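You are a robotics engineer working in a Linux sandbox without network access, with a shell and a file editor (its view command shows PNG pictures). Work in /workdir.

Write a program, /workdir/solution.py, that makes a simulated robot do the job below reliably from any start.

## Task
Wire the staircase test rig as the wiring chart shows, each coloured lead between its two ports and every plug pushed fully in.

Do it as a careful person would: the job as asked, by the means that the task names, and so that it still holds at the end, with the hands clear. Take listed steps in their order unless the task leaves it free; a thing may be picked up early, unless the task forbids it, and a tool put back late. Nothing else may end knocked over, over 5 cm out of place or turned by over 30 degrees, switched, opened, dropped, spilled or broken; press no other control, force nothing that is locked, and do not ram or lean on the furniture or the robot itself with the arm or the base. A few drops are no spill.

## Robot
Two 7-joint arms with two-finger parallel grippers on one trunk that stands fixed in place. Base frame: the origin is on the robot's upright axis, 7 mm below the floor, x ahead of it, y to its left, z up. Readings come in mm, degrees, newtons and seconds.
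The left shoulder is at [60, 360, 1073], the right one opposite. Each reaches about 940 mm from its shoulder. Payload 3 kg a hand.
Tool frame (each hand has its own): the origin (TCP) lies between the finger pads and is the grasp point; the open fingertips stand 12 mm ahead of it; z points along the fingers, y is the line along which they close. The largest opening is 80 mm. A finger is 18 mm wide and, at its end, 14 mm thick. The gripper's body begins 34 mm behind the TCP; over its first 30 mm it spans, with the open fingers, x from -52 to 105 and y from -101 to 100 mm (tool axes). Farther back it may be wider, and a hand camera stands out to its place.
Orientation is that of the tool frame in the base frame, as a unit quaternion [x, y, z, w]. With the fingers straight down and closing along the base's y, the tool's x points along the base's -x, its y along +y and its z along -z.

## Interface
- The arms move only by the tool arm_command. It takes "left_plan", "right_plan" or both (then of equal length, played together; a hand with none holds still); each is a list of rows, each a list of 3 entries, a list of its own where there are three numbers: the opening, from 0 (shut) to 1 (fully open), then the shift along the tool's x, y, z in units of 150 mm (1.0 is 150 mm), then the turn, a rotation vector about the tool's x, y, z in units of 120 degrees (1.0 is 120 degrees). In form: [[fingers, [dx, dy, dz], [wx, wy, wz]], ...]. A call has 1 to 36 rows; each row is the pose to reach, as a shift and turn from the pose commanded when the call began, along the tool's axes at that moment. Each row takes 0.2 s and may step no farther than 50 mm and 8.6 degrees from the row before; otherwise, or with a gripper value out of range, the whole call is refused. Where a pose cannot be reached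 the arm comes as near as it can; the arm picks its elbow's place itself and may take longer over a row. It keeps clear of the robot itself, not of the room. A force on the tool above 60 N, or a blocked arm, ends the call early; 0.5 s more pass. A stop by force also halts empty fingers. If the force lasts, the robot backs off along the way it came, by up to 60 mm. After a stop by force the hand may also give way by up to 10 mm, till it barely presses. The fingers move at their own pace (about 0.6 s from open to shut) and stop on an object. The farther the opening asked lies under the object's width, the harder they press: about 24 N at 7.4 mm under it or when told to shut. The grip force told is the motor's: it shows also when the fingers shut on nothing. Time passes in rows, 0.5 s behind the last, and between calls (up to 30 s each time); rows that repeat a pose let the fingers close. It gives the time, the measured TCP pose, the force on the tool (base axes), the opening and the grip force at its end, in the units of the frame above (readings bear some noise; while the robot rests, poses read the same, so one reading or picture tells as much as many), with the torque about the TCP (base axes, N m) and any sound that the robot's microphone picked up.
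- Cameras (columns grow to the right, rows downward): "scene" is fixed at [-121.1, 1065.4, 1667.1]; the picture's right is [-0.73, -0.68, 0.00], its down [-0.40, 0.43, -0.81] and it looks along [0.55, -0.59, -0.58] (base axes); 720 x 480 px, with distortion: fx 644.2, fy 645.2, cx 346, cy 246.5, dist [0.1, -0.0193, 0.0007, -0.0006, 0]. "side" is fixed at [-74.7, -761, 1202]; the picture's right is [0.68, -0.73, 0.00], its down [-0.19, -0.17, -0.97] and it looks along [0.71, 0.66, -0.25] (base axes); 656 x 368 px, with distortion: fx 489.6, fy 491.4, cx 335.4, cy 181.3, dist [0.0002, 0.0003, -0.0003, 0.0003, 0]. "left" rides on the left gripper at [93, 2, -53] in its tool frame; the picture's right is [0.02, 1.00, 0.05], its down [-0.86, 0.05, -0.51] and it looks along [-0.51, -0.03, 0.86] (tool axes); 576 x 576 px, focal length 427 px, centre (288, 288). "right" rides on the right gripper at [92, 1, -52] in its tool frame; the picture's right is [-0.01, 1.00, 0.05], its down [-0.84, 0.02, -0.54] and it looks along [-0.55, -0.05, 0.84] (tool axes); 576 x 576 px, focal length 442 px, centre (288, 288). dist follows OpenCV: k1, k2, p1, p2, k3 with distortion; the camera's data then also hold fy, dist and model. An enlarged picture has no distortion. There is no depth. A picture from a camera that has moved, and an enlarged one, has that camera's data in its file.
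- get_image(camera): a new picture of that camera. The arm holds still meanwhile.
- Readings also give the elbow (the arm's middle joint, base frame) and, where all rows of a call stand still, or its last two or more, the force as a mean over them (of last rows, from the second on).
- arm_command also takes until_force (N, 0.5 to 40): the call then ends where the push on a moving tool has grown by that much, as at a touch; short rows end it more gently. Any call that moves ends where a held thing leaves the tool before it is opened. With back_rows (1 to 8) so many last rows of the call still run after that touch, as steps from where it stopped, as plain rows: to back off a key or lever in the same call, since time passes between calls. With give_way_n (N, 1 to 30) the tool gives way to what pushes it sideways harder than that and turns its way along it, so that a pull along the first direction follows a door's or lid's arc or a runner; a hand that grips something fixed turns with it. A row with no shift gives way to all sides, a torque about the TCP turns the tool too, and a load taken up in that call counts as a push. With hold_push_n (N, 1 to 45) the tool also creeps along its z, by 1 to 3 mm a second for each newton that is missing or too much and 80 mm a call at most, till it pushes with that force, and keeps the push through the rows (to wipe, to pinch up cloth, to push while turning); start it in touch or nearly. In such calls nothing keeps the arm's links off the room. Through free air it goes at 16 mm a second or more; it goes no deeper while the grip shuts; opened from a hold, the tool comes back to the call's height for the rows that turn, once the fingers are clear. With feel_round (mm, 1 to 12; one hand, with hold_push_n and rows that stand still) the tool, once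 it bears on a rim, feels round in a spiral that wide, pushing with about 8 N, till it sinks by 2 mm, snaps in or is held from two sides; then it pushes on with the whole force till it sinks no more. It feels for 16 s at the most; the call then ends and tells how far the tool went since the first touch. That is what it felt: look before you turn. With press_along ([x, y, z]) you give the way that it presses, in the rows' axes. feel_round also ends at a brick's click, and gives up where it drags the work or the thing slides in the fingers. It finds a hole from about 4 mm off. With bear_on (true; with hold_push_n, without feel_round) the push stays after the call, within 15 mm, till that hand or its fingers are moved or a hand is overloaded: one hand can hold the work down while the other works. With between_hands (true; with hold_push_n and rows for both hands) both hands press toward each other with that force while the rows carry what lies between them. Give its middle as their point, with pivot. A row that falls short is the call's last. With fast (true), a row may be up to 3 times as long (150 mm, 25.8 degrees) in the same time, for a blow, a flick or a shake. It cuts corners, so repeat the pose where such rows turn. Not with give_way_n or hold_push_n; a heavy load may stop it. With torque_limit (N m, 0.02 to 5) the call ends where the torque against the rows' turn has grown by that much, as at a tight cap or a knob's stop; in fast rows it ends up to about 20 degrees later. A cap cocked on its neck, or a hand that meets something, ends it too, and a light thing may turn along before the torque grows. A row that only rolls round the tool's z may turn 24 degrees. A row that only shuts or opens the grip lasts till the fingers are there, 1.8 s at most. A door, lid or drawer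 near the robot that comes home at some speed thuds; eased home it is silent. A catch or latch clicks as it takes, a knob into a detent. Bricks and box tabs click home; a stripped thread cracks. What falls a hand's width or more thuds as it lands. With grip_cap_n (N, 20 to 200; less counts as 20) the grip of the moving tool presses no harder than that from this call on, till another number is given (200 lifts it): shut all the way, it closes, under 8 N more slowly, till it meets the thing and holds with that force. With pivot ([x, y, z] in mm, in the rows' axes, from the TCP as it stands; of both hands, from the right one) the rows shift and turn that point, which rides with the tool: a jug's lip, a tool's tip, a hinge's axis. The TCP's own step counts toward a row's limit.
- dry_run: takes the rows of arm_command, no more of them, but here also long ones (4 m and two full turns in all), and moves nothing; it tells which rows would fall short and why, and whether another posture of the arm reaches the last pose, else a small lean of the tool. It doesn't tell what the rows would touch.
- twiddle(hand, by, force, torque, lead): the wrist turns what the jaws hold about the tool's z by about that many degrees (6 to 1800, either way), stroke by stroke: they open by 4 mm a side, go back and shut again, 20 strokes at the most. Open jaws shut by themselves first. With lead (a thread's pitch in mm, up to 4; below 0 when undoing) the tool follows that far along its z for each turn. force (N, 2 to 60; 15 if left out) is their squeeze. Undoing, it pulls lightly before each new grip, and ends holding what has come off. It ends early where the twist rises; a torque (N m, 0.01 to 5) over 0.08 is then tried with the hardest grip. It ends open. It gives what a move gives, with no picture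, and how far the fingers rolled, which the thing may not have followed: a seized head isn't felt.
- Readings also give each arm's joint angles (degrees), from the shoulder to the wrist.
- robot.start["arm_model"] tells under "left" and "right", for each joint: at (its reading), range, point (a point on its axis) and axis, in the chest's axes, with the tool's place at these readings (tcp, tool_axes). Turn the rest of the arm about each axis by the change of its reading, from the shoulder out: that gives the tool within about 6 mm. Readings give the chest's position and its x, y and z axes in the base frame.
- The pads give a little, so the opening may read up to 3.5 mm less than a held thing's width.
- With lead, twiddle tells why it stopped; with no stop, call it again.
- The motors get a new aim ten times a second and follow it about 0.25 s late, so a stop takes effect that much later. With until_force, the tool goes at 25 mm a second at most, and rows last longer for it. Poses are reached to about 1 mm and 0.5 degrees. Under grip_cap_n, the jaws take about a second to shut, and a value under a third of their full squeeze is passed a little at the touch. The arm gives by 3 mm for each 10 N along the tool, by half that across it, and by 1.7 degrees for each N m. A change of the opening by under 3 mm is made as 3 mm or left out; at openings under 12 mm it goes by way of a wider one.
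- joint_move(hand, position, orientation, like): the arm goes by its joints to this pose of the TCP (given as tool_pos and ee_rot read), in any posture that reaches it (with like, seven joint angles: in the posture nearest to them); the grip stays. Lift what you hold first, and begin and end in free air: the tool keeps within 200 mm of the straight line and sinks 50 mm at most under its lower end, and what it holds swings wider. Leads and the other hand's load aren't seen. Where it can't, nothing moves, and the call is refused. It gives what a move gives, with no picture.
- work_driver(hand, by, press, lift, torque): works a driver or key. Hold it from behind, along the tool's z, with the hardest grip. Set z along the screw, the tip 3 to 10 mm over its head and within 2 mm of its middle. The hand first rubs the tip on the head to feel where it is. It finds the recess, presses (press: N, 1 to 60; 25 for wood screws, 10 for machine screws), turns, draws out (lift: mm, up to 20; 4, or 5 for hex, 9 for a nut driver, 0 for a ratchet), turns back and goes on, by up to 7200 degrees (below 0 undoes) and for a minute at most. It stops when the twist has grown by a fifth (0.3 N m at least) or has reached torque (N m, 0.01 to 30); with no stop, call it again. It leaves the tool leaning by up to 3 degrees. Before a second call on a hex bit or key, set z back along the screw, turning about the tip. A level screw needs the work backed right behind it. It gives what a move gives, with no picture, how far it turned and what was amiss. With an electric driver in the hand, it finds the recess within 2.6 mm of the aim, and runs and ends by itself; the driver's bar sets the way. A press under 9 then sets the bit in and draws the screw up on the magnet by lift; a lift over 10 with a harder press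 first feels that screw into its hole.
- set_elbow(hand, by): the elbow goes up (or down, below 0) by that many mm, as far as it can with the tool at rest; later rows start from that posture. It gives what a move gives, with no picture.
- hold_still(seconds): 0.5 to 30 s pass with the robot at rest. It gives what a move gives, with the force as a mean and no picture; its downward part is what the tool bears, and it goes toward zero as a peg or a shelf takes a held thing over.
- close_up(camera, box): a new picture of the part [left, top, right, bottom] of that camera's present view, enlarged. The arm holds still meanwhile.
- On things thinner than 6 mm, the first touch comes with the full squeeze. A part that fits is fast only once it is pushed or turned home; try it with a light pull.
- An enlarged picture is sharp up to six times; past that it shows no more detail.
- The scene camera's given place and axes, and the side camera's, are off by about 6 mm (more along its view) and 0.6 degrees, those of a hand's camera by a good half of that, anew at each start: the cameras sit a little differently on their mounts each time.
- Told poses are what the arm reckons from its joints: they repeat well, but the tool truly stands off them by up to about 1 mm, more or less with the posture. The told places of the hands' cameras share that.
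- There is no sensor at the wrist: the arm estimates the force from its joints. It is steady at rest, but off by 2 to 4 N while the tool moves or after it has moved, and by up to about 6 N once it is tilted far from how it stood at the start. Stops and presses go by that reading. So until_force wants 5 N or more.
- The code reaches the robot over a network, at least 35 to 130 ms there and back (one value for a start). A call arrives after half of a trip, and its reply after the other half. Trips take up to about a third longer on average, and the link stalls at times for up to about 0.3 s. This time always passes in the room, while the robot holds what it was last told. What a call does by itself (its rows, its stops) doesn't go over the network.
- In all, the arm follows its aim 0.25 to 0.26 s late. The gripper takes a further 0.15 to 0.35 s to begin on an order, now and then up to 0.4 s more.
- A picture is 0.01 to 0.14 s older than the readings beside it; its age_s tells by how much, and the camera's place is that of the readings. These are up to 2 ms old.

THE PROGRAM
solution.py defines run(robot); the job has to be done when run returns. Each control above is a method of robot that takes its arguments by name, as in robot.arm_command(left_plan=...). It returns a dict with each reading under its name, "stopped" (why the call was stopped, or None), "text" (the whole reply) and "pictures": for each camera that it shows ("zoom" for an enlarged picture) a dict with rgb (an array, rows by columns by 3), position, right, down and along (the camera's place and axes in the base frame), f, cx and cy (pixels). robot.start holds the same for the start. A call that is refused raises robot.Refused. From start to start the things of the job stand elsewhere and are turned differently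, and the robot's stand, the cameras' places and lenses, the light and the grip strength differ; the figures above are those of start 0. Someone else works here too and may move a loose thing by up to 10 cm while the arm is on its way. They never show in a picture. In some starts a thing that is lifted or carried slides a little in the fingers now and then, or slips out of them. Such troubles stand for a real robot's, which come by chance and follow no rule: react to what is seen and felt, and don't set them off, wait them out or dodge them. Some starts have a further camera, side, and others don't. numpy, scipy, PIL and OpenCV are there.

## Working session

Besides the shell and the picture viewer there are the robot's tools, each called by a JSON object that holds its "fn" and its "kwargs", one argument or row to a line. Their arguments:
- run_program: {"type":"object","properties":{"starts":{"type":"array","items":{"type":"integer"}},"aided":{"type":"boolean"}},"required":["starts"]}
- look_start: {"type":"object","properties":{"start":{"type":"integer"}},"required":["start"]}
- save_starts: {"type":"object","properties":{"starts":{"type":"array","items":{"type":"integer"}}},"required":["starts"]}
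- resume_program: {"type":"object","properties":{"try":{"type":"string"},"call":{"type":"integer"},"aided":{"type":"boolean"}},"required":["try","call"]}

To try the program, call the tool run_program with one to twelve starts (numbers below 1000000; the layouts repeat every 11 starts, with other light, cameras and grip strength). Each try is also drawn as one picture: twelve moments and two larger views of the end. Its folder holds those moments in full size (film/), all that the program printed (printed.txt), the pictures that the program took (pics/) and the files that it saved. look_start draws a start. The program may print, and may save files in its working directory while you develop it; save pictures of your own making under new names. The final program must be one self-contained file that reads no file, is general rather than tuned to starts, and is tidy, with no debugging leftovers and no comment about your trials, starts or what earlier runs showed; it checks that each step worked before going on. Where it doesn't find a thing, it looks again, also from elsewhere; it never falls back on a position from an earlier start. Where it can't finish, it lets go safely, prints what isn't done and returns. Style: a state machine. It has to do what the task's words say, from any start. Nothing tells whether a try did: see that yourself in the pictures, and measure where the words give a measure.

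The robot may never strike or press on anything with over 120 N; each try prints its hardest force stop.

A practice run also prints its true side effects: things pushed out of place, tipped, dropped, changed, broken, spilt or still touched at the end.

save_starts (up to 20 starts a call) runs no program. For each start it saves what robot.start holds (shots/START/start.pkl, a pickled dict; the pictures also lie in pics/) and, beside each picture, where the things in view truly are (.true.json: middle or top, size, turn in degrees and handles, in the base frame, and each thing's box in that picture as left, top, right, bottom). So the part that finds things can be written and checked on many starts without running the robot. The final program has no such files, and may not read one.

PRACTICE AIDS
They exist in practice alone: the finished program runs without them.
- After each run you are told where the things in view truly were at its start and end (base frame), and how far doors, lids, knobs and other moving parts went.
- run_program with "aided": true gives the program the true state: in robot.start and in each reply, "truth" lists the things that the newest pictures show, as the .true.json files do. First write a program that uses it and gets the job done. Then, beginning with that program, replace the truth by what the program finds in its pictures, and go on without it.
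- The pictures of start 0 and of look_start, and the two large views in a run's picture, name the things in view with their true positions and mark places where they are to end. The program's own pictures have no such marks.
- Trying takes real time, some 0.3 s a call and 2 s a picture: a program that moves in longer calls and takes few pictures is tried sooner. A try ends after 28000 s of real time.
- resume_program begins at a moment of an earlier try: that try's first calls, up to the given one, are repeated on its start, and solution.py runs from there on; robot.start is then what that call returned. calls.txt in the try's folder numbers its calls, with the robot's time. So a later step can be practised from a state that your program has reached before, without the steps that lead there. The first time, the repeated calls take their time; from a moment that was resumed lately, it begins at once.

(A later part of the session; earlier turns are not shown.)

{"fn": "run_program", "kwargs": {
  "starts": [500000,500001,500002,500003,500004,500005,500006,500007,500008,500009,500010,623456]
}}

```text
start 500000: the program ran to its end; ended at 968 s after 437 calls; force stops 0; side effects: none; picture: runs/069_start500000/film.png
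truly, at the start (base frame, mm): brown test lead middle [647.0, 180.0, 734.0]; brown plug middle [729.0, 255.0, 737.0], turned -59.0 degrees; brown plug middle [752.0, 217.0, 737.0], turned -59.0 degrees; black test lead middle [624.0, 446.0, 734.0]; black plug middle [734.0, 456.0, 737.0], turned -96.0 degrees; black plug middle [729.0, 412.0, 737.0], turned -96.0 degrees; yellow test lead middle [762.0, 284.0, 734.0]; yellow plug middle [856.0, 320.0, 737.0], turned -64.0 degrees; yellow plug middle [875.0, 280.0, 737.0], turned -64.0 degrees; red test lead middle [663.0, -282.0, 734.0]; red plug middle [762.0, -331.0, 737.0], turned -128.0 degrees; red plug middle [735.0, -365.0, 737.0], turned -128.0 degrees; blue test lead middle [779.0, -437.0, 734.0]; blue plug middle [888.0, -460.0, 737.0], turned -113.0 degrees; blue plug middle [870.0, -500.0, 737.0], turned -113.0 degrees; right test rig rocker middle [774.0, -132.0, 807.0], turned to -6.0 degrees (shut -6.0, open 6.0)
truly, at the end (base frame, mm): brown test lead middle [616.0, 35.0, 743.0]; brown plug middle [716.0, -8.0, 759.0], turned -90.0 degrees; brown plug middle [716.0, 42.0, 759.0], turned -90.0 degrees; black test lead middle [640.0, 10.0, 750.0]; black plug middle [716.0, -95.0, 759.0], turned -90.0 degrees; black plug middle [716.0, 116.0, 759.0], turned -89.0 degrees; yellow test lead middle [629.0, -23.0, 753.0]; yellow plug middle [716.0, -132.0, 759.0], turned -90.0 degrees; yellow plug middle [716.0, 79.0, 759.0], turned -89.0 degrees; red test lead middle [614.0, -192.0, 745.0]; red plug middle [716.0, -220.0, 759.0], turned -90.0 degrees; red plug middle [716.0, -170.0, 759.0], turned -90.0 degrees; blue test lead middle [628.0, -152.0, 754.0]; blue plug middle [716.0, -257.0, 759.0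], turned -91.0 degrees; blue plug middle [716.0, -45.0, 759.0], turned -90.0 degrees
truly, parts that move: right test rig rocker turns from -6 (shut) to 6 (open) degrees: -6 at the start, -6 to -6 on the way, -6 at the end; left test rig rocker turns from -6 (shut) to 6 (open) degrees: -6 at the start, -6 to -6 on the way, -6 at the end
All leads are in.

start 500001: the program ran to its end; ended at 947 s after 425 calls; force stops 0; side effects: none; picture: runs/069_start500001/film.png
truly, at the start (base frame, mm): brown test lead middle [642.0, 171.0, 737.0]; brown plug middle [750.0, 200.0, 741.0], turned -86.0 degrees; brown plug middle [753.0, 157.0, 741.0], turned -86.0 degrees; black test lead middle [625.0, 399.0, 737.0]; black plug middle [737.0, 407.0, 741.0], turned -97.0 degrees; black plug middle [732.0, 363.0, 741.0], turned -97.0 degrees; yellow test lead middle [626.0, 248.0, 737.0]; yellow plug middle [733.0, 280.0, 741.0], turned -85.0 degrees; yellow plug middle [737.0, 236.0, 741.0], turned -85.0 degrees; red test lead middle [786.0, -370.0, 737.0]; red plug middle [880.0, -304.0, 741.0], turned -81.0 degrees; red plug middle [887.0, -348.0, 741.0], turned -81.0 degrees; blue test lead middle [682.0, -523.0, 737.0]; blue plug middle [794.0, -531.0, 741.0], turned -105.0 degrees; blue plug middle [782.0, -573.0, 741.0], turned -105.0 degrees; right test rig rocker middle [760.0, -181.0, 815.0], turned to -6.0 degrees (shut -6.0, open 6.0)
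truly, at the end (base frame, mm): brown test lead middle [600.0, -5.0, 750.0]; brown plug middle [701.0, -49.0, 764.0], turned -91.0 degrees; brown plug middle [702.0, 5.0, 764.0], turned -91.0 degrees; black test lead middle [623.0, -29.0, 755.0]; black plug middle [700.0, -141.0, 764.0], turned -91.0 degrees; black plug middle [703.0, 83.0, 764.0], turned -90.0 degrees; yellow test lead middle [616.0, -64.0, 754.0]; yellow plug middle [699.0, -180.0, 764.0], turned -91.0 degrees; yellow plug middle [702.0, 44.0, 764.0], turned -90.0 degrees; red test lead middle [596.0, -247.0, 750.0]; red plug middle [698.0, -272.0, 764.0], turned -91.0 degrees; red plug middle [699.0, -219.0, 764.0], turned -91.0 degrees; blue test lead middle [615.0, -199.0, 757.0]; blue plug middle [697.0, -311.0, 764.0], turned -91.0 degrees; blue plug middle [701.0, -88.0, 764.0], turned -91.0 degrees
truly, parts that move: right test rig rocker turns from -6 (shut) to 6 (open) degrees: -6 at the start, -6 to -6 on the way, -6 at the end; left test rig rocker turns from -6 (shut) to 6 (open) degrees: -6 at the start, -6 to -6 on the way, -6 at the end
All leads are in.

start 500002: the program ran to its end; ended at 1066 s after 479 calls; force stops 0; side effects: none; picture: runs/069_start500002/film.png
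truly, at the start (base frame, mm): brown test lead middle [797.0, 155.0, 736.0]; brown plug middle [904.0, 176.0, 739.0], turned -85.0 degrees; brown plug middle [907.0, 132.0, 739.0], turned -85.0 degrees; black test lead middle [817.0, 218.0, 736.0]; black plug middle [918.0, 262.0, 739.0], turned -78.0 degrees; black plug middle [928.0, 219.0, 739.0], turned -78.0 degrees; yellow test lead middle [703.0, 285.0, 736.0]; yellow plug middle [808.0, 319.0, 739.0], turned -83.0 degrees; yellow plug middle [813.0, 276.0, 739.0], turned -83.0 degrees; red test lead middle [778.0, -448.0, 736.0]; red plug middle [855.0, -369.0, 739.0], turned -57.0 degrees; red plug middle [881.0, -406.0, 739.0], turned -55.0 degrees; blue test lead middle [707.0, -492.0, 747.0]; blue plug middle [807.0, -531.0, 739.0], turned 139.0 degrees; blue plug middle [780.0, -574.0, 739.0], turned -59.0 degrees; right test rig rocker middle [758.0, -167.0, 809.0], turned to -6.0 degrees (shut -6.0, open 6.0)
truly, at the end (base frame, mm): brown test lead middle [604.0, -10.0, 747.0]; brown plug middle [705.0, -41.0, 761.0], turned -93.0 degrees; brown plug middle [707.0, 9.0, 761.0], turned -92.0 degrees; black test lead middle [621.0, -17.0, 760.0]; black plug middle [702.0, -128.0, 761.0], turned -93.0 degrees; black plug middle [711.0, 82.0, 761.0], turned -92.0 degrees; yellow test lead middle [624.0, -55.0, 753.0]; yellow plug middle [700.0, -165.0, 761.0], turned -93.0 degrees; yellow plug middle [709.0, 45.0, 761.0], turned -92.0 degrees; red test lead middle [597.0, -239.0, 748.0]; red plug middle [696.0, -251.0, 761.0], turned -93.0 degrees; red plug middle [698.0, -201.0, 761.0], turned -93.0 degrees; blue test lead middle [625.0, -178.0, 753.0]; blue plug middle [695.0, -288.0, 761.0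], turned -82.0 degrees; blue plug middle [704.0, -78.0, 761.0], turned -92.0 degrees
truly, parts that move: right test rig rocker turns from -6 (shut) to 6 (open) degrees: -6 at the start, -6 to -6 on the way, -6 at the end; left test rig rocker turns from -6 (shut) to 6 (open) degrees: -6 at the start, -6 to -6 on the way, -6 at the end
grip: the fingers closed to 0.0 mm
All leads are in.

start 500003: the program ran to its end; ended at 1071 s after 494 calls; force stops 0; side effects: none; picture: runs/069_start500003/film.png
truly, at the start (base frame, mm): brown test lead middle [819.0, 203.0, 738.0]; brown plug middle [927.0, 181.0, 741.0], turned -113.0 degrees; brown plug middle [913.0, 139.0, 741.0], turned -113.0 degrees; black test lead middle [810.0, 396.0, 738.0]; black plug middle [921.0, 393.0, 741.0], turned -103.0 degrees; black plug middle [912.0, 350.0, 741.0], turned -103.0 degrees; yellow test lead middle [788.0, 239.0, 739.0]; yellow plug middle [880.0, 295.0, 741.0], turned -76.0 degrees; yellow plug middle [901.0, 253.0, 741.0], turned -72.0 degrees; red test lead middle [686.0, -384.0, 738.0]; red plug middle [797.0, -372.0, 741.0], turned -95.0 degrees; red plug middle [793.0, -415.0, 741.0], turned -95.0 degrees; blue test lead middle [757.0, -567.0, 738.0]; blue plug middle [850.0, -506.0, 741.0], turned -68.0 degrees; blue plug middle [866.0, -547.0, 741.0], turned -68.0 degrees; left test rig rocker middle [804.0, 56.0, 813.0], turned to -6.0 degrees (shut -6.0, open 6.0)
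truly, at the end (base frame, mm): brown test lead middle [644.0, 5.0, 751.0]; brown plug middle [746.0, -35.0, 764.0], turned -89.0 degrees; brown plug middle [745.0, 17.0, 764.0], turned -89.0 degrees; black test lead middle [662.0, -15.0, 756.0]; black plug middle [747.0, -124.0, 763.0], turned -89.0 degrees; black plug middle [744.0, 92.0, 764.0], turned -89.0 degrees; yellow test lead middle [663.0, -53.0, 756.0]; yellow plug middle [748.0, -162.0, 763.0], turned -89.0 degrees; yellow plug middle [744.0, 54.0, 763.0], turned -89.0 degrees; red test lead middle [648.0, -213.0, 748.0]; red plug middle [749.0, -251.0, 763.0], turned -89.0 degrees; red plug middle [748.0, -200.0, 763.0], turned -89.0 degrees; blue test lead middle [662.0, -184.0, 762.0]; blue plug middle [750.0, -289.0, 764.0], turned -89.0 degrees; blue plug middle [746.0, -73.0, 763.0], turned -89.0 degrees
truly, parts that move: left test rig rocker turns from -6 (shut) to 6 (open) degrees: -6 at the start, -6 to -6 on the way, -6 at the end; right test rig rocker turns from -6 (shut) to 6 (open) degrees: -6 at the start, -6 to -6 on the way, -6 at the end
All leads are in.

start 500004: the program ran to its end; ended at 878 s after 396 calls; force stops 0; side effects: none; picture: runs/069_start500004/film.png
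truly, at the start (base frame, mm): brown test lead middle [728.0, 293.0, 739.0]; brown plug middle [839.0, 289.0, 743.0], turned -103.0 degrees; brown plug middle [829.0, 246.0, 743.0], turned -103.0 degrees; black test lead middle [668.0, 507.0, 739.0]; black plug middle [777.0, 531.0, 743.0], turned -89.0 degrees; black plug middle [778.0, 487.0, 743.0], turned -89.0 degrees; yellow test lead middle [594.0, 364.0, 739.0]; yellow plug middle [698.0, 402.0, 743.0], turned -81.0 degrees; yellow plug middle [705.0, 358.0, 743.0], turned -81.0 degrees; red test lead middle [754.0, -283.0, 739.0]; red plug middle [865.0, -283.0, 743.0], turned -102.0 degrees; red plug middle [856.0, -326.0, 743.0], turned -102.0 degrees; blue test lead middle [647.0, -455.0, 739.0]; blue plug middle [746.0, -404.0, 743.0], turned -74.0 degrees; blue plug middle [758.0, -446.0, 743.0], turned -74.0 degrees; right test rig rocker middle [775.0, -72.0, 815.0], turned to -6.0 degrees (shut -6.0, open 6.0)
truly, at the end (base frame, mm): brown test lead middle [598.0, 83.0, 752.0]; brown plug middle [703.0, 51.0, 766.0], turned -85.0 degrees; brown plug middle [698.0, 102.0, 765.0], turned -85.0 degrees; black test lead middle [617.0, 62.0, 758.0]; black plug middle [711.0, -39.0, 765.0], turned -85.0 degrees; black plug middle [691.0, 179.0, 766.0], turned -84.0 degrees; yellow test lead middle [626.0, 25.0, 757.0]; yellow plug middle [715.0, -77.0, 766.0], turned -85.0 degrees; yellow plug middle [694.0, 140.0, 765.0], turned -84.0 degrees; red test lead middle [619.0, -158.0, 753.0]; red plug middle [724.0, -167.0, 765.0], turned -85.0 degrees; red plug middle [719.0, -116.0, 765.0], turned -85.0 degrees; blue test lead middle [637.0, -105.0, 759.0]; blue plug middle [727.0, -205.0, 765.0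], turned -85.0 degrees; blue plug middle [706.0, 12.0, 765.0], turned -84.0 degrees
truly, parts that move: right test rig rocker turns from -6 (shut) to 6 (open) degrees: -6 at the start, -6 to -6 on the way, -6 at the end; left test rig rocker turns from -6 (shut) to 6 (open) degrees: -6 at the start, -6 to -6 on the way, -6 at the end
All leads are in.

start 500005: the program ran to its end; ended at 882 s after 410 calls; force stops 0; side effects: none; picture: runs/069_start500005/film.png
truly, at the start (base frame, mm): brown test lead middle [561.0, 393.0, 750.0]; brown plug middle [673.0, 399.0, 754.0], turned -98.0 degrees; brown plug middle [667.0, 356.0, 754.0], turned -98.0 degrees; black test lead middle [612.0, 614.0, 750.0]; black plug middle [721.0, 587.0, 754.0], turned -115.0 degrees; black plug middle [702.0, 547.0, 754.0], turned -115.0 degrees; yellow test lead middle [769.0, 366.0, 750.0]; yellow plug middle [866.0, 413.0, 754.0], turned -68.0 degrees; yellow plug middle [883.0, 372.0, 754.0], turned -68.0 degrees; red test lead middle [716.0, -240.0, 750.0]; red plug middle [816.0, -191.0, 754.0], turned -76.0 degrees; red plug middle [827.0, -234.0, 754.0], turned -76.0 degrees; blue test lead middle [745.0, -308.0, 750.0]; blue plug middle [856.0, -296.0, 754.0], turned -95.0 degrees; blue plug middle [853.0, -340.0, 754.0], turned -95.0 degrees; left test rig rocker middle [738.0, 248.0, 826.0], turned to -6.0 degrees (shut -6.0, open 6.0)
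truly, at the end (base frame, mm): brown test lead middle [591.0, 162.0, 761.0]; brown plug middle [699.0, 146.0, 776.0], turned -77.0 degrees; brown plug middle [688.0, 197.0, 776.0], turned -77.0 degrees; black test lead middle [623.0, 146.0, 768.0]; black plug middle [720.0, 58.0, 776.0], turned -77.0 degrees; black plug middle [670.0, 272.0, 776.0], turned -76.0 degrees; yellow test lead middle [621.0, 112.0, 769.0]; yellow plug middle [728.0, 20.0, 776.0], turned -77.0 degrees; yellow plug middle [679.0, 235.0, 776.0], turned -77.0 degrees; red test lead middle [644.0, -72.0, 763.0]; red plug middle [749.0, -68.0, 776.0], turned -77.0 degrees; red plug middle [737.0, -17.0, 776.0], turned -77.0 degrees; blue test lead middle [653.0, -18.0, 770.0]; blue plug middle [757.0, -106.0, 776.0], turned -77.0 degrees; blue plug middle [708.0, 109.0, 776.0], turned -77.0 degrees; left test rig rocker middle [738.0, 248.0, 826.0], turned to -6.0 degrees (shut -6.0, open 6.0)
truly, parts that move: left test rig rocker turns from -6 (shut) to 6 (open) degrees: -6 at the start, -6 to -6 on the way, -6 at the end; right test rig rocker turns from -6 (shut) to 6 (open) degrees: -6 at the start, -6 to -6 on the way, -6 at the end
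All leads are in.

start 500006: the program ran to its end; ended at 1086 s after 507 calls; force stops 0; side effects: none; picture: runs/069_start500006/film.png
truly, at the start (base frame, mm): brown test lead middle [768.0, 256.0, 749.0]; brown plug middle [862.0, 199.0, 751.0], turned -131.0 degrees; brown plug middle [846.0, 178.0, 751.0], turned -127.0 degrees; black test lead middle [665.0, 402.0, 747.0]; black plug middle [777.0, 409.0, 751.0], turned -98.0 degrees; black plug middle [771.0, 365.0, 751.0], turned -98.0 degrees; yellow test lead middle [775.0, 278.0, 749.0]; yellow plug middle [883.0, 302.0, 751.0], turned -87.0 degrees; yellow plug middle [882.0, 282.0, 751.0], turned -76.0 degrees; red test lead middle [822.0, -350.0, 747.0]; red plug middle [933.0, -334.0, 751.0], turned -117.0 degrees; red plug middle [913.0, -373.0, 751.0], turned -117.0 degrees; blue test lead middle [819.0, -434.0, 747.0]; blue plug middle [930.0, -433.0, 751.0], turned -101.0 degrees; blue plug middle [922.0, -476.0, 751.0], turned -101.0 degrees; right test rig rocker middle [791.0, -162.0, 823.0], turned to -6.0 degrees (shut -6.0, open 6.0)
truly, at the end (base frame, mm): brown test lead middle [634.0, 11.0, 760.0]; brown plug middle [735.0, -32.0, 773.0], turned -92.0 degrees; brown plug middle [737.0, 20.0, 773.0], turned -92.0 degrees; black test lead middle [646.0, -7.0, 760.0]; black plug middle [739.0, 96.0, 773.0], turned -91.0 degrees; black plug middle [732.0, -122.0, 773.0], turned -92.0 degrees; yellow test lead middle [666.0, -61.0, 761.0]; yellow plug middle [738.0, 58.0, 773.0], turned -91.0 degrees; yellow plug middle [731.0, -160.0, 773.0], turned -92.0 degrees; red test lead middle [627.0, -215.0, 757.0]; red plug middle [728.0, -250.0, 773.0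], turned -92.0 degrees; red plug middle [730.0, -199.0, 773.0], turned -92.0 degrees; blue test lead middle [642.0, -178.0, 771.0]; blue plug middle [727.0, -289.0, 773.0], turned -92.0 degrees; blue plug middle [734.0, -70.0, 773.0], turned -92.0 degrees
truly, parts that move: right test rig rocker turns from -6 (shut) to 6 (open) degrees: -6 at the start, -6 to -6 on the way, -6 at the end; left test rig rocker turns from -6 (shut) to 6 (open) degrees: -6 at the start, -6 to -6 on the way, -6 at the end
carry: there is no clear way for the plug
carry: there is no clear way for the plug
All leads are in.

start 500007: the program ran to its end; ended at 1155 s after 554 calls; force stops 0; side effects: none; picture: runs/069_start500007/film.png
truly, at the start (base frame, mm): brown test lead middle [666.0, 187.0, 742.0]; brown plug middle [764.0, 132.0, 746.0], turned -130.0 degrees; brown plug middle [735.0, 99.0, 746.0], turned -130.0 degrees; black test lead middle [707.0, 366.0, 742.0]; black plug middle [815.0, 337.0, 746.0], turned -116.0 degrees; black plug middle [795.0, 298.0, 746.0], turned -116.0 degrees; yellow test lead middle [803.0, 214.0, 742.0]; yellow plug middle [911.0, 185.0, 746.0], turned -117.0 degrees; yellow plug middle [891.0, 145.0, 746.0], turned -117.0 degrees; red test lead middle [777.0, -513.0, 748.0]; red plug middle [875.0, -464.0, 746.0], turned -75.0 degrees; red plug middle [887.0, -507.0, 746.0], turned -75.0 degrees; blue test lead middle [701.0, -462.0, 742.0]; blue plug middle [797.0, -519.0, 746.0], turned -132.0 degrees; blue plug middle [768.0, -552.0, 746.0], turned -132.0 degrees; right test rig rocker middle [751.0, -230.0, 819.0], turned to -6.0 degrees (shut -6.0, open 6.0)
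truly, at the end (base frame, mm): brown test lead middle [617.0, -63.0, 759.0]; brown plug middle [707.0, -94.0, 768.0], turned -97.0 degrees; brown plug middle [713.0, -43.0, 768.0], turned -97.0 degrees; black test lead middle [632.0, -66.0, 761.0]; black plug middle [696.0, -184.0, 768.0], turned -97.0 degrees; black plug middle [723.0, 34.0, 768.0], turned -96.0 degrees; yellow test lead middle [618.0, -98.0, 773.0]; yellow plug middle [692.0, -223.0, 768.0], turned -97.0 degrees; yellow plug middle [718.0, -5.0, 768.0], turned -96.0 degrees; red test lead middle [585.0, -297.0, 756.0]; red plug middle [681.0, -313.0, 768.0], turned -97.0 degrees; red plug middle [687.0, -261.0, 768.0], turned -97.0 degrees; blue test lead middle [609.0, -234.0, 765.0]; blue plug middle [676.0, -351.0, 768.0], turned -97.0 degrees; blue plug middle [703.0, -133.0, 768.0], turned -97.0 degrees; right test rig rocker middle [751.0, -230.0, 819.0], turned to -6.0 degrees (shut -6.0, open 6.0)
truly, parts that move: right test rig rocker turns from -6 (shut) to 6 (open) degrees: -6 at the start, -6 to -6 on the way, -6 at the end; left test rig rocker turns from -6 (shut) to 6 (open) degrees: -6 at the start, -6 to -6 on the way, -6 at the end
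All leads are in.

start 500008: the program ran to its end; ended at 985 s after 452 calls; force stops 0; side effects: none; picture: runs/069_start500008/film.png
truly, at the start (base frame, mm): brown test lead middle [706.0, 162.0, 742.0]; brown plug middle [791.0, 233.0, 746.0], turned -61.0 degrees; brown plug middle [812.0, 195.0, 746.0], turned -62.0 degrees; black test lead middle [627.0, 449.0, 742.0]; black plug middle [731.0, 408.0, 746.0], turned -123.0 degrees; black plug middle [707.0, 372.0, 746.0], turned -123.0 degrees; yellow test lead middle [793.0, 256.0, 742.0]; yellow plug middle [882.0, 292.0, 746.0], turned -57.0 degrees; yellow plug middle [906.0, 255.0, 746.0], turned -57.0 degrees; red test lead middle [660.0, -390.0, 742.0]; red plug middle [759.0, -340.0, 746.0], turned -75.0 degrees; red plug middle [770.0, -383.0, 746.0], turned -75.0 degrees; blue test lead middle [782.0, -401.0, 742.0]; blue plug middle [893.0, -391.0, 746.0], turned -124.0 degrees; blue plug middle [869.0, -428.0, 746.0], turned -124.0 degrees; right test rig rocker middle [763.0, -142.0, 817.0], turned to -6.0 degrees (shut -6.0, open 6.0)
truly, at the end (base frame, mm): brown test lead middle [603.0, 25.0, 754.0]; brown plug middle [705.0, -15.0, 768.0], turned -90.0 degrees; brown plug middle [705.0, 36.0, 768.0], turned -90.0 degrees; black test lead middle [632.0, 2.0, 759.0]; black plug middle [705.0, -104.0, 768.0], turned -90.0 degrees; black plug middle [705.0, 111.0, 768.0], turned -90.0 degrees; yellow test lead middle [621.0, -30.0, 761.0]; yellow plug middle [705.0, -141.0, 768.0], turned -90.0 degrees; yellow plug middle [705.0, 74.0, 768.0], turned -90.0 degrees; red test lead middle [604.0, -219.0, 754.0]; red plug middle [704.0, -230.0, 768.0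], turned -90.0 degrees; red plug middle [704.0, -179.0, 768.0], turned -90.0 degrees; blue test lead middle [627.0, -158.0, 765.0]; blue plug middle [704.0, -268.0, 768.0], turned -91.0 degrees; blue plug middle [705.0, -53.0, 768.0], turned -90.0 degrees
truly, parts that move: right test rig rocker turns from -6 (shut) to 6 (open) degrees: -6 at the start, -6 to -6 on the way, -6 at the end; left test rig rocker turns from -6 (shut) to 6 (open) degrees: -6 at the start, -6 to -6 on the way, -6 at the end
All leads are in.

start 500009: the program ran to its end; ended at 1053 s after 467 calls; force stops 0; side effects: none; picture: runs/069_start500009/film.png
truly, at the start (base frame, mm): brown test lead middle [744.0, 121.0, 739.0]; brown plug middle [851.0, 153.0, 743.0], turned -85.0 degrees; brown plug middle [855.0, 109.0, 743.0], turned -85.0 degrees; black test lead middle [656.0, 345.0, 739.0]; black plug middle [766.0, 366.0, 743.0], turned -90.0 degrees; black plug middle [765.0, 322.0, 743.0], turned -90.0 degrees; yellow test lead middle [738.0, 241.0, 739.0]; yellow plug middle [849.0, 248.0, 743.0], turned -98.0 degrees; yellow plug middle [843.0, 204.0, 743.0], turned -98.0 degrees; red test lead middle [800.0, -494.0, 742.0]; red plug middle [902.0, -449.0, 743.0], turned -82.0 degrees; red plug middle [909.0, -493.0, 743.0], turned -82.0 degrees; blue test lead middle [652.0, -474.0, 739.0]; blue plug middle [762.0, -459.0, 743.0], turned -94.0 degrees; blue plug middle [759.0, -503.0, 743.0], turned -94.0 degrees; left test rig rocker middle [776.0, -1.0, 815.0], turned to -6.0 degrees (shut -6.0, open 6.0)
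truly, at the end (base frame, mm): brown test lead middle [607.0, -49.0, 754.0]; brown plug middle [708.0, -85.0, 765.0], turned -95.0 degrees; brown plug middle [713.0, -34.0, 765.0], turned -95.0 degrees; black test lead middle [639.0, -59.0, 753.0]; black plug middle [700.0, -175.0, 765.0], turned -96.0 degrees; black plug middle [720.0, 42.0, 765.0], turned -95.0 degrees; yellow test lead middle [624.0, -94.0, 756.0]; yellow plug middle [697.0, -213.0, 765.0], turned -96.0 degrees; yellow plug middle [716.0, 4.0, 765.0], turned -95.0 degrees; red test lead middle [590.0, -276.0, 752.0]; red plug middle [689.0, -303.0, 765.0], turned -95.0 degrees; red plug middle [693.0, -251.0, 765.0], turned -95.0 degrees; blue test lead middle [612.0, -226.0, 759.0]; blue plug middle [685.0, -341.0, 765.0], turned -95.0 degrees; blue plug middle [705.0, -123.0, 765.0], turned -95.0 degrees
truly, parts that move: left test rig rocker turns from -6 (shut) to 6 (open) degrees: -6 at the start, -6 to -6 on the way, -6 at the end; right test rig rocker turns from -6 (shut) to 6 (open) degrees: -6 at the start, -6 to -6 on the way, -6 at the end
All leads are in.

start 500010: the program ran to its end; ended at 1898 s after 630 calls; force stops 1, the hardest at 86 N; side effects: none; picture: runs/069_start500010/film.png
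truly, at the start (base frame, mm): brown test lead middle [742.0, 97.0, 738.0]; brown plug middle [854.0, 102.0, 742.0], turned -99.0 degrees; brown plug middle [848.0, 58.0, 742.0], turned -99.0 degrees; black test lead middle [741.0, 212.0, 738.0]; black plug middle [849.0, 259.0, 742.0], turned -74.0 degrees; black plug middle [837.0, 238.0, 742.0], turned -61.0 degrees; yellow test lead middle [799.0, 156.0, 738.0]; yellow plug middle [909.0, 168.0, 742.0], turned -91.0 degrees; yellow plug middle [905.0, 124.0, 742.0], turned -100.0 degrees; red test lead middle [780.0, -454.0, 739.0]; red plug middle [890.0, -451.0, 742.0], turned -130.0 degrees; red plug middle [861.0, -485.0, 742.0], turned -130.0 degrees; blue test lead middle [547.0, -678.0, 738.0]; blue plug middle [644.0, -621.0, 742.0], turned -71.0 degrees; blue plug middle [658.0, -663.0, 742.0], turned -71.0 degrees; left test rig rocker middle [760.0, -64.0, 815.0], turned to -6.0 degrees (shut -6.0, open 6.0)
truly, at the end (base frame, mm): brown test lead middle [742.0, 97.0, 738.0]; brown plug middle [854.0, 102.0, 742.0], turned -99.0 degrees; brown plug middle [848.0, 58.0, 742.0], turned -99.0 degrees; black test lead middle [741.0, 213.0, 738.0]; black plug middle [849.0, 259.0, 742.0], turned -74.0 degrees; black plug middle [837.0, 238.0, 742.0], turned -60.0 degrees; yellow test lead middle [799.0, 156.0, 738.0]; yellow plug middle [909.0, 168.0, 742.0], turned -91.0 degrees; yellow plug middle [905.0, 124.0, 742.0], turned -100.0 degrees; red test lead middle [560.0, -319.0, 751.0]; red plug middle [655.0, -364.0, 764.0], turned -99.0 degrees; red plug middle [663.0, -312.0, 764.0], turned -98.0 degrees; blue test lead middle [584.0, -282.0, 758.0]; blue plug middle [649.0, -402.0, 764.0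], turned -99.0 degrees; blue plug middle [681.0, -184.0, 765.0], turned -98.0 degrees; right test rig rocker middle [728.0, -283.0, 815.0], turned to -6.0 degrees (shut -6.0, open 6.0)
truly, parts that move: left test rig rocker turns from -6 (shut) to 6 (open) degrees: -6 at the start, -6 to -6 on the way, -6 at the end; right test rig rocker turns from -6 (shut) to 6 (open) degrees: -6 at the start, -6 to -6 on the way, -6 at the end
touch_down: a finger came down on something
touch_down: a finger came down on something
touch_down: a finger came down on something
touch_down: a finger came down on something
touch_down: a finger came down on something
touch_down: a finger came down on something
touch_down: a finger came down on something
touch_down: a finger came down on something
touch_down: a finger came down on something
touch_down: a finger came down on something
touch_down: a finger came down on something
touch_down: a finger came down on something
touch_down: a finger came down on something
touch_down: a finger came down on something
touch_down: a finger came down on something
touch_down: a finger came down on something
touch_down: a finger came down on something
touch_down: a finger came down on something
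touch_down: a finger came down on something
touch_down: a finger came down on something
touch_down: a finger came down on something
touch_down: a finger came down on something
touch_down: a finger came down on something
touch_down: a finger came down on something
touch_down: a finger came down on something
touch_down: a finger came down on something
Not done. Leads not fully plugged in: brown, black, yellow.

start 623456: the program ran to its end; ended at 1051 s after 491 calls; force stops 0; side effects: none; picture: runs/069_start623456/film.png
truly, at the start (base frame, mm): brown test lead middle [819.0, 202.0, 738.0]; brown plug middle [927.0, 181.0, 741.0], turned -113.0 degrees; brown plug middle [913.0, 139.0, 741.0], turned -113.0 degrees; black test lead middle [810.0, 396.0, 738.0]; black plug middle [921.0, 393.0, 741.0], turned -103.0 degrees; black plug middle [912.0, 350.0, 741.0], turned -103.0 degrees; yellow test lead middle [788.0, 239.0, 739.0]; yellow plug middle [880.0, 294.0, 741.0], turned -76.0 degrees; yellow plug middle [901.0, 253.0, 741.0], turned -72.0 degrees; red test lead middle [686.0, -384.0, 738.0]; red plug middle [797.0, -372.0, 741.0], turned -95.0 degrees; red plug middle [793.0, -415.0, 741.0], turned -95.0 degrees; blue test lead middle [757.0, -567.0, 738.0]; blue plug middle [850.0, -506.0, 741.0], turned -68.0 degrees; blue plug middle [866.0, -547.0, 741.0], turned -68.0 degrees; right test rig rocker middle [807.0, -161.0, 813.0], turned to -6.0 degrees (shut -6.0, open 6.0)
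truly, at the end (base frame, mm): brown test lead middle [650.0, -6.0, 756.0]; brown plug middle [746.0, -35.0, 763.0], turned -89.0 degrees; brown plug middle [745.0, 17.0, 763.0], turned -89.0 degrees; black test lead middle [657.0, -12.0, 771.0]; black plug middle [747.0, -123.0, 764.0], turned -90.0 degrees; black plug middle [744.0, 92.0, 764.0], turned -89.0 degrees; yellow test lead middle [665.0, -52.0, 755.0]; yellow plug middle [748.0, -162.0, 763.0], turned -90.0 degrees; yellow plug middle [745.0, 55.0, 764.0], turned -89.0 degrees; red test lead middle [656.0, -214.0, 755.0]; red plug middle [749.0, -251.0, 763.0], turned -89.0 degrees; red plug middle [748.0, -200.0, 763.0], turned -89.0 degrees; blue test lead middle [657.0, -186.0, 770.0]; blue plug middle [750.0, -289.0, 764.0], turned -90.0 degrees; blue plug middle [747.0, -72.0, 763.0], turned -89.0 degrees
truly, parts that move: right test rig rocker turns from -6 (shut) to 6 (open) degrees: -6 at the start, -6 to -6 on the way, -6 at the end; left test rig rocker turns from -6 (shut) to 6 (open) degrees: -6 at the start, -6 to -6 on the way, -6 at the end
All leads are in.
```

```bash
cd /workdir && cat dev/calib.py && cat src/40_plan.py
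```

```text
exec(open('/workdir/dev/replay.py').read())
def saved(run,hand):
    out=[]
    for f in sorted(glob.glob(f'/workdir/runs/{run}/pics/*_{hand}.png'),key=lambda f:int(os.path.basename(f).split('_')[0]))[1:]:
        d=json.load(open(f[:-3]+'json')); d={k:(np.array(v) if isinstance(v,list) else v) for k,v in d.items()}; d['file']=f; out.append(d)
    return out
def load(d): return dict(d,rgb=cv2.imread(d['file'])[...,::-1].copy())
def calib(run,verbose=False,prior=1.0,order=(0,2,1,3,4,5)):
    L,R=saved(run,'left'),saved(run,'right'); seq=(('left',L[1:7]),('right',R[:6]))
    target=np.array([740,-20,BENCH_GUESS+PORT_HEIGHT]); rig=find_rig(Picture(load(L[0]),np.zeros(6)),target)
    if rig is None:
        target[1]=-200; rig=find_rig(Picture(load(R[0]),np.zeros(6)),target); seq=(('right',R[1:7]),('left',L[1:7]))
    out={}
    for h,pics in seq:
        mount=np.zeros(6); S=[]; ls=rig.scale if out else prior
        for k in order:
            p=Picture(load(pics[k]),mount); add_sighting(S,p,rig); rig,mount,err=adjust(rig,S)
            if len(S)==1: rig=Rig(p.origin+prior*(rig.origin-p.origin),rig.yaw,rig.scale*prior)
            if verbose: print(h,S[-1][1],rig.origin,round(rig.yaw,2),round(rig.scale,3),mount,round(err,2),'bench',round(rig.bench,1))
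        out[h]=(rig,mount,err,S)
    return out
# Points on the hand's underside, front and back, on its camera and on its fingers (tool frame).
HAND = np.vstack([
    box(np.linspace(-22, 22, 6), np.linspace(-102, 102, 26), [-34]),
    box((-42, -32, 32, 42), np.linspace(-102, 102, 26), [-37]),
    box((-52, 52), np.linspace(-102, 102, 26), (-42, -60, -80, -110)),
    box((65, 80, 100), (-22, 0, 22), [-42]),
    box([118], (-22, 0, 22), (-66, -100)),
    box((-11, 11), (-39, 39), [-20]),
    box((-9, 9), (-26, -12, 12, 26), [FINGER_TIP])])

# Ways to grip, the best first: the hand's turn against the plug or the cord, and its tilt.
WAYS_TO_PLUG_IN = list(itertools.product((0, 15, -15, 30, -30), (18, 13)))
WAYS_TO_MOVE = [(skew + turn, tilt) for skew in (0, 25, -25) for tilt in (0, 25, -25, -40) for turn in (0, 180)]
GRIP_BACK = 17.0
NUDGE = 36.0
CARRY_HEIGHTS = (90.0, 130.0)

# A cord keeps a bend in its middle; this is how far each boot lies from that bend.
LEG = 150.0


def touch_height(tilt):
    """The TCP's height when the fingertips touch the bench."""
    return FINGER_TIP * np.cos(np.radians(tilt)) + FINGER_HALF_WIDTH * abs(np.sin(np.radians(tilt))) + 0.5


def plug_with_boot_at(place, yaw):
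    return Frame.pointing(place + (BODY + BOOT) * heading(yaw), yaw)


def towed(plug, point, target):
    """Where a plug comes to lie when its cord is drawn from that point to the target."""
    boot = boot_of(plug)
    pull, line = max(apart(boot, target) - apart(boot, point), 0.0), yaw_of(boot - target)
    return plug_with_boot_at(boot - pull * heading(line), line + wrap(plug.bearing - line) * np.exp(-pull / 40))


class Job:
    """A grip on a lead that lies on the bench, or with no width a touch from above.

    With a route, it only serves to move the lead along that.
    """

    def __init__(self, colour, arm, pose, width, plug):
        self.colour, self.arm, self.pose, self.width, self.plug = colour, arm, pose, width, plug
        self.opening = self.route = None


class Hold:
    """How a plug sits in the fingers: its place in the tool frame, and the tilt that makes it level."""

    def __init__(self, pose, plug):
        self.place = pose.to_local(plug.origin) * [1, 0, 1]
        x, _, z = plug.axes[:, 0] @ pose.axes
        self.tilt = float(np.degrees(np.arctan2(z, -x)))

    @staticmethod
    def after_grip(pose, plug):
        """The closing fingers turn a lying plug into line with them."""
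        return Hold(pose, Frame.pointing(plug.to_base([-GRIP_BACK, 0, 0]) + GRIP_BACK * heading(pose.yaw), pose.yaw))

    def pose_for(self, origin, yaw):
        """The tool pose that has the plug level at that place."""
        pose = Pose(origin, yaw, self.tilt)
        return pose.shifted(-pose.axes @ self.place)

    def plug_at(self, pose):
        return Frame.pointing(pose.to_base(self.place), pose.yaw, pose.tilt - self.tilt)


class Planner:
    """Finds grips and ways that are clear on the bench map."""

    def __init__(self, bench_map, arms):
        self.map, self.rig, self.arms = bench_map, bench_map.rig, arms
        self.failed_grips = []

    def nearest_first(self, point):
        return sorted(self.arms, key=lambda arm: np.linalg.norm(arm.shoulder - point))

    def arms_for(self, port):
        """The arms that reach a port with a plug, the nearer one first."""
        pose = Pose(self.rig.seat(port).to_base([-GRIP_BACK, 0, 8]), self.rig.yaw, WAYS_TO_PLUG_IN[0][1])
        near, far = self.nearest_first(pose.origin)
        return [near, far] if far.reaches(pose) else [near]

    # Grips.

    def fits(self, arm, pose):
        return arm.reaches(pose) and self.map.clears(pose.to_base(HAND))

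    def hand_poses(self, point, along, ways, arms):
        """The poses with the fingertips on the bench at a point, in which a hand has room."""
        for (turn, tilt), arm in itertools.product(ways, arms):
            place = point - heading(along + turn) * FINGER_TIP * np.sin(np.radians(tilt))
            place[2] = arm.rig.bench + touch_height(tilt)
            pose = Pose(place, arm.unwound(place, along + turn), tilt)
            if self.fits(arm, pose):
                yield arm, pose

    def has_room(self, plug, arms):
        """Whether one of the hands has room to take a plug squarely, whatever lies beside it on the bench."""
        return any(self.hand_poses(plug.to_base([-GRIP_BACK, 0, 0]), plug.bearing, WAYS_TO_PLUG_IN[:1], arms))

    def finger_room(self, pose, opening):
        across = opening / 2 + np.linspace(0, FINGER_THICKNESS, 8)
        tips = box(np.linspace(-FINGER_HALF_WIDTH, FINGER_HALF_WIDTH, 10), np.r_[across, -across], (FINGER_TIP, 2))
        return self.map.room[self.map.index(pose.to_base(tips))].min()

    def has_failed(self, pose):
        return any(apart(failed.origin, pose.origin) < 6 and np.abs(failed.angles - pose.angles).max() < 4.5
                   for failed in self.failed_grips)

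    def grips(self, colour, point, along, ways, arms, plug=None):
        """The grips on a plug, or else on a cord, whose fingers come down on bare bench."""
        for arm, pose in self.hand_poses(point, along, ways, arms):
            job = Job(colour, arm, pose, 2 * (HALF_BODY if plug else CORD_RADIUS), plug)
            skew = np.radians(pose.yaw - along)
            span = (job.width + 2 * FINGER_HALF_WIDTH * abs(np.sin(skew))) / abs(np.cos(skew))
            room, job.opening = max((self.finger_room(pose, span + play), span + play) for play in (5, 7, 9, 11, 14))
            if room >= 2.0 and not self.has_failed(pose):
                yield job

    def plug_grips(self, colour, plug, ways, arms):
        return self.grips(colour, plug.to_base([-GRIP_BACK, 0, 0]), plug.bearing, ways, arms, plug)

    def cord_grips(self, colour, cord, k):
        return self.grips(colour, cord[k], yaw_of(cord[k - 2] - cord[k + 2]), WAYS_TO_MOVE, self.nearest_first(cord[k]))

    def take(self, colour, plug, port, dip):
        """A grip with which the plug can be put into the port, or None. `dip` allows for a pin that points down."""
        arms = self.arms_for(port)
        for job in self.plug_grips(colour, plug, [(turn, tilt - dip) for turn, tilt in WAYS_TO_PLUG_IN], arms):
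            seated = Hold.after_grip(job.pose, plug).pose_for(self.rig.ports[port], self.rig.yaw)
            if job.arm is arms[0] or job.arm.reaches(seated):
                return job
        return None

    # Ways.

    def route(self, arm, poses, heights, load=np.zeros((0, 3))):
        """The poses at the first of the heights at which the way through them is clear, or None."""
        points = np.vstack([HAND, load])
        for height in heights:
            lifted = [pose.at_height(arm.rig.bench + height) for pose in poses]
            way = (pose for here, there in zip(lifted, lifted[1:]) for pose in here.towards(there, 8.0, 5.0))
            if all(arm.reaches(pose) and self.map.clears(pose.to_base(points)) for pose in way):
                return lifted
        return None

    def carry_route(self, arm, hold, goal, extra_high):
        """The way of a held plug round the rig's front corner, and over the cords there, to above the goal; or None."""
        start = arm.pose
        _, y, _ = self.rig.to_local(start.origin)
        end = self.rig.half_length + 45
        corner = [Pose(self.rig.spot(-85, np.sign(y) * end), *goal.angles)] if abs(y) > end else []
        plug = hold.plug_at(start).to_base(box(np.linspace(-BODY, PIN, 7), (-7, 7), [-HALF_BODY]))
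        routes = (self.route(arm, [start, *between, goal], CARRY_HEIGHTS[extra_high:], start.to_local(plug))
                  for between in (corner, []))
        return next(filter(None, routes), None)

    def best_move(self, colour, options):
        """Of (worth, grip, the pose in which to let go), the best one that has a clear way; or None."""
        between_leads = self.map.room_for(colour, leads_only=True)
        for _, job, goal in sorted(options, key=lambda option: -option[0])[:400]:
            line = np.linspace(job.pose.origin, goal.origin, 40)
            over_hanging_cords = np.any(self.rig.faces(line) & (between_leads[self.map.index(line)] < 20))
            heights = touch_height(goal.tilt) + np.array([55] if over_hanging_cords else [15, 35])
            job.route = self.fits(job.arm, goal) and self.route(job.arm, [job.pose, goal], heights)
            if job.route:
                return job
        return None

    # Moving a lead to where it can be taken.

    def ease(self, plug, arms, room):
        """From 0 to 1: how surely one of the hands could take a plug that came to lie about there."""
        free = np.clip((room[self.map.index(middle_of(plug))] - 18) / 30, 0, 1)
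        if not (free and self.has_room(plug, arms)):
            return 0.0
        variants = [Frame.pointing(plug.to_base([ahead, aside, 0]), plug.bearing + turn)
                    for ahead, aside, turn in ((25, 0, 0), (5, 20, 20), (5, -20, -20))]
        return free * (1 + sum(self.has_room(variant, arms) for variant in variants)) / 4

    def places_for(self, colour, plug, port, anchor):
        """Where a plug could be laid so as to be taken for its port, as (worth, the plug there).

        A plug that is let go swings into line with its cord, so each place comes with the turn that the cord favours.
        """
        mate = anchor or next((other for other in self.map.plugs[colour] if other is not plug), plug)
        bend = (boot_of(plug) + boot_of(mate) - LEG * (plug.axes[:, 0] + mate.axes[:, 0])) / 2
        bend_side = anchor.to_base([-BODY - BOOT - LEG, 0, 0]) if anchor else bend
        mate_line = mate.to_base(box(range(-100, 16, 10), [0], [0]))
        room, arms, places = self.map.room_for(colour), self.arms_for(port), []
        for x, y in box(range(-160, 101, 20), range(-560, 561, 20)):
            boot = self.rig.spot(x, y, HALF_BODY)
            span = apart(boot, boot_of(mate))
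            if span < 55 or apart(boot, plug.origin) > 480 or anchor and span > 1.75 * LEG:
                continue
            splay = np.degrees(np.arccos(min(span / LEG / 2, 1)))
            yaw = min(yaw_of(boot - boot_of(mate)) + np.array([splay, -splay]),
                      key=lambda yaw: apart(boot - LEG * heading(yaw), bend_side))
            laid, new_bend = plug_with_boot_at(boot, yaw), boot - LEG * heading(yaw)
            if self.rig.distance(new_bend) < 20 or np.linalg.norm(mate_line - middle_of(laid), axis=1).min() < 50:
                continue
            ease = self.ease(laid, arms, room)
            if ease:
                effort = (apart(boot, boot_of(plug)) + apart(new_bend, bend)) / CORD_LENGTH
                places.append((3 * ease - 2 * self.rig.faces(boot) - effort, laid))
        return sorted(places, key=lambda place: -place[0])[:60]

    def shift(self, colour, plug, port, anchor):
        """A job that lays one plug elsewhere, holding it or the stiff piece of cord behind it; or None."""
        cord = self.map.trace(colour, plug, 80.0)
        holds = [(0, self.plug_grips(colour, plug, WAYS_TO_MOVE, self.nearest_first(plug.origin)))]
        holds += [(k, self.cord_grips(colour, cord, k)) for k in range(3, len(cord) - 2, 2)]
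        jobs = [(k, job) for k, grips in holds for job in itertools.islice(grips, 4)][:16]
        places, options = self.places_for(colour, plug, port, anchor) if jobs else [], []
        for (k, job), (worth, laid) in itertools.product(jobs, places):
            turn = wrap(laid.bearing - plug.bearing)
            goal = Pose(laid.to_base(plug.to_local(job.pose.origin)), job.pose.yaw + turn, job.pose.tilt)
            if apart(laid.origin, plug.origin) > 25 + 2 * k:
                options.append((worth - 0.05 * k - 0.003 * abs(turn) - 0.005 * abs(job.pose.tilt), job, goal))
        return self.best_move(colour, options)

    def nudge(self, colour, plug, ways):
        """A job that slides a plug aside under the shut fingers, away from what lies against it; or None."""
        for side in (1, -1):
            away = side * plug.axes[:, 1]
            lane = middle_of(plug) + np.outer([-NUDGE / 2, 20, NUDGE, NUDGE + 15], away)
            crowded, *ahead = self.map.room[self.map.index(lane)]
            leaves_rig = self.rig.distance(lane[-1]) > self.rig.distance(lane[0]) + NUDGE
            nudged = Frame(plug.origin + NUDGE * away, plug.axes)
            if crowded > 9 or min(ahead) < 9 or not (leaves_rig or self.has_room(nudged, self.arms)):
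                continue
            point = middle_of(plug) + (FINGER_THICKNESS - 4.5) * away
            for arm, pose in self.hand_poses(point, plug.bearing, ways, self.nearest_first(point)):
                job = Job(colour, arm, pose.shifted(2 * HALF_BODY * UP), 0.0, plug)
                job.opening, job.route = 0.0, [job.pose.shifted(NUDGE * away)]
                if self.fits(arm, job.route[0]) and not self.has_failed(job.pose):
                    return job
        return None

    def haul(self, colour, plug, anchor):
        """A job that draws the loose end of a plugged-in lead out into the open, as far as its cord allows; or None."""
        length, room, options = CORD_LENGTH * self.rig.scale, self.map.room_for(colour), []
        cord = self.map.trace(colour, plug, length - 90)
        for k in range(4, len(cord) - 2, 2):
            grips = itertools.islice(self.cord_grips(colour, cord, k), 1)
            for job, way in itertools.product(grips, range(100, 261, 16)):
                target = boot_of(anchor) + 0.88 * (length - 4 * k) * heading(self.rig.yaw + way)
                goal = job.pose.shifted((target - job.pose.origin) * [1, 1, 0])
                gain = self.rig.distance(middle_of(towed(plug, cord[k], target))) - self.rig.distance(middle_of(plug))
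                clear = min(room[self.map.index(target)], 60)
                if gain > 10 and clear > 15:
                    uncrowded = min(self.finger_room(job.pose, 20.0), 7.0) / 3
                    options.append((min(gain, 75) / 25 + clear / 30 + uncrowded - self.rig.faces(target), job, goal))
        return self.best_move(colour, options)

    def tow_grips(self, colour):
        """The best few grips to tow a loose lead by, as (flaw, grip). It is best held squarely in its bend."""
        middle, grips = CORD_LENGTH * self.rig.scale / 2, []
        ends = np.mean([boot_of(plug) for plug in self.map.plugs[colour]], axis=0)
        for plug in self.map.plugs[colour]:
            cord = self.map.trace(colour, plug, middle + 24)
            for k in range(4, len(cord) - 2):
                for job in itertools.islice(self.cord_grips(colour, cord, k), 1):
                    slant = abs(heading(job.pose.yaw) @ heading(yaw_of(ends - cord[k])))
                    flaw = abs(4 * k - middle) / 60 + 1.5 * slant
                    grips.append((flaw + abs(job.opening - 17.6) / 30 + abs(job.pose.tilt) / 200, job))
        return sorted(grips, key=lambda grip: grip[0])[:9:3]

    def tow(self, colour, port):
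        """A job that draws a loose lead by its cord till its plugs are easy to take, or None."""
        plugs, rig = self.map.plugs[colour], self.rig
        ends = np.mean([boot_of(plug) for plug in plugs], axis=0)
        room, between_leads = self.map.room_for(colour), self.map.room_for(colour, leads_only=True)
        spots, options = box(range(-225, 50, 30), range(-630, 631, 30)), []
        for (flaw, job), (x, y) in itertools.product(self.tow_grips(colour), spots):
            point = job.pose.origin
            target = rig.spot(x, y, point[2] - rig.bench)
            pull = apart(ends, target) - apart(ends, point)
            swing = wrap(yaw_of(ends - target) - yaw_of(ends - point))
            bend = target - (LEG - apart(ends, point)) * heading(yaw_of(ends - target))
            if pull < 30 or abs(swing) > 80 or apart(point, target) > 340 or rig.to_local(bend)[0] < -240:
                continue
            moved = [towed(plug, point, target) for plug in plugs]
            trails = np.array([np.linspace(boot_of(plug), target, 40) for plug in plugs])
            if np.any(rig.distance(trails) < np.minimum(rig.distance(trails[:, :1]), 30) - 5):
                continue
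            first = max(self.ease(plug, self.arms_for(port), room) for plug in moved)
            if not first:
                continue
            lie = np.linspace(target, np.mean([plug.origin for plug in moved], axis=0), 20)
            spacing = abs((boot_of(plugs[0]) - boot_of(plugs[-1])) @ heading(yaw_of(ends - target) + 90))
            worth = (2 * first + min(self.ease(plug, self.arms, room) for plug in moved)
                     + min(between_leads[self.map.index(lie)].min(), 45) / 30
                     + min(abs(rig.to_local(lie)[:, 1]).min(), 400) / 150
                     - max(36 - spacing, 0) * np.exp(-pull / 120) / 12 * (len(plugs) - 1))
            effort = (flaw + apart(point, target) / 400 + abs(swing) / 100
                      + 2 * np.mean(between_leads[self.map.index(trails)] < 8))
            options.append((worth - effort, job, Pose(target, job.pose.yaw + swing, job.pose.tilt)))
        return self.best_move(colour, options)
```

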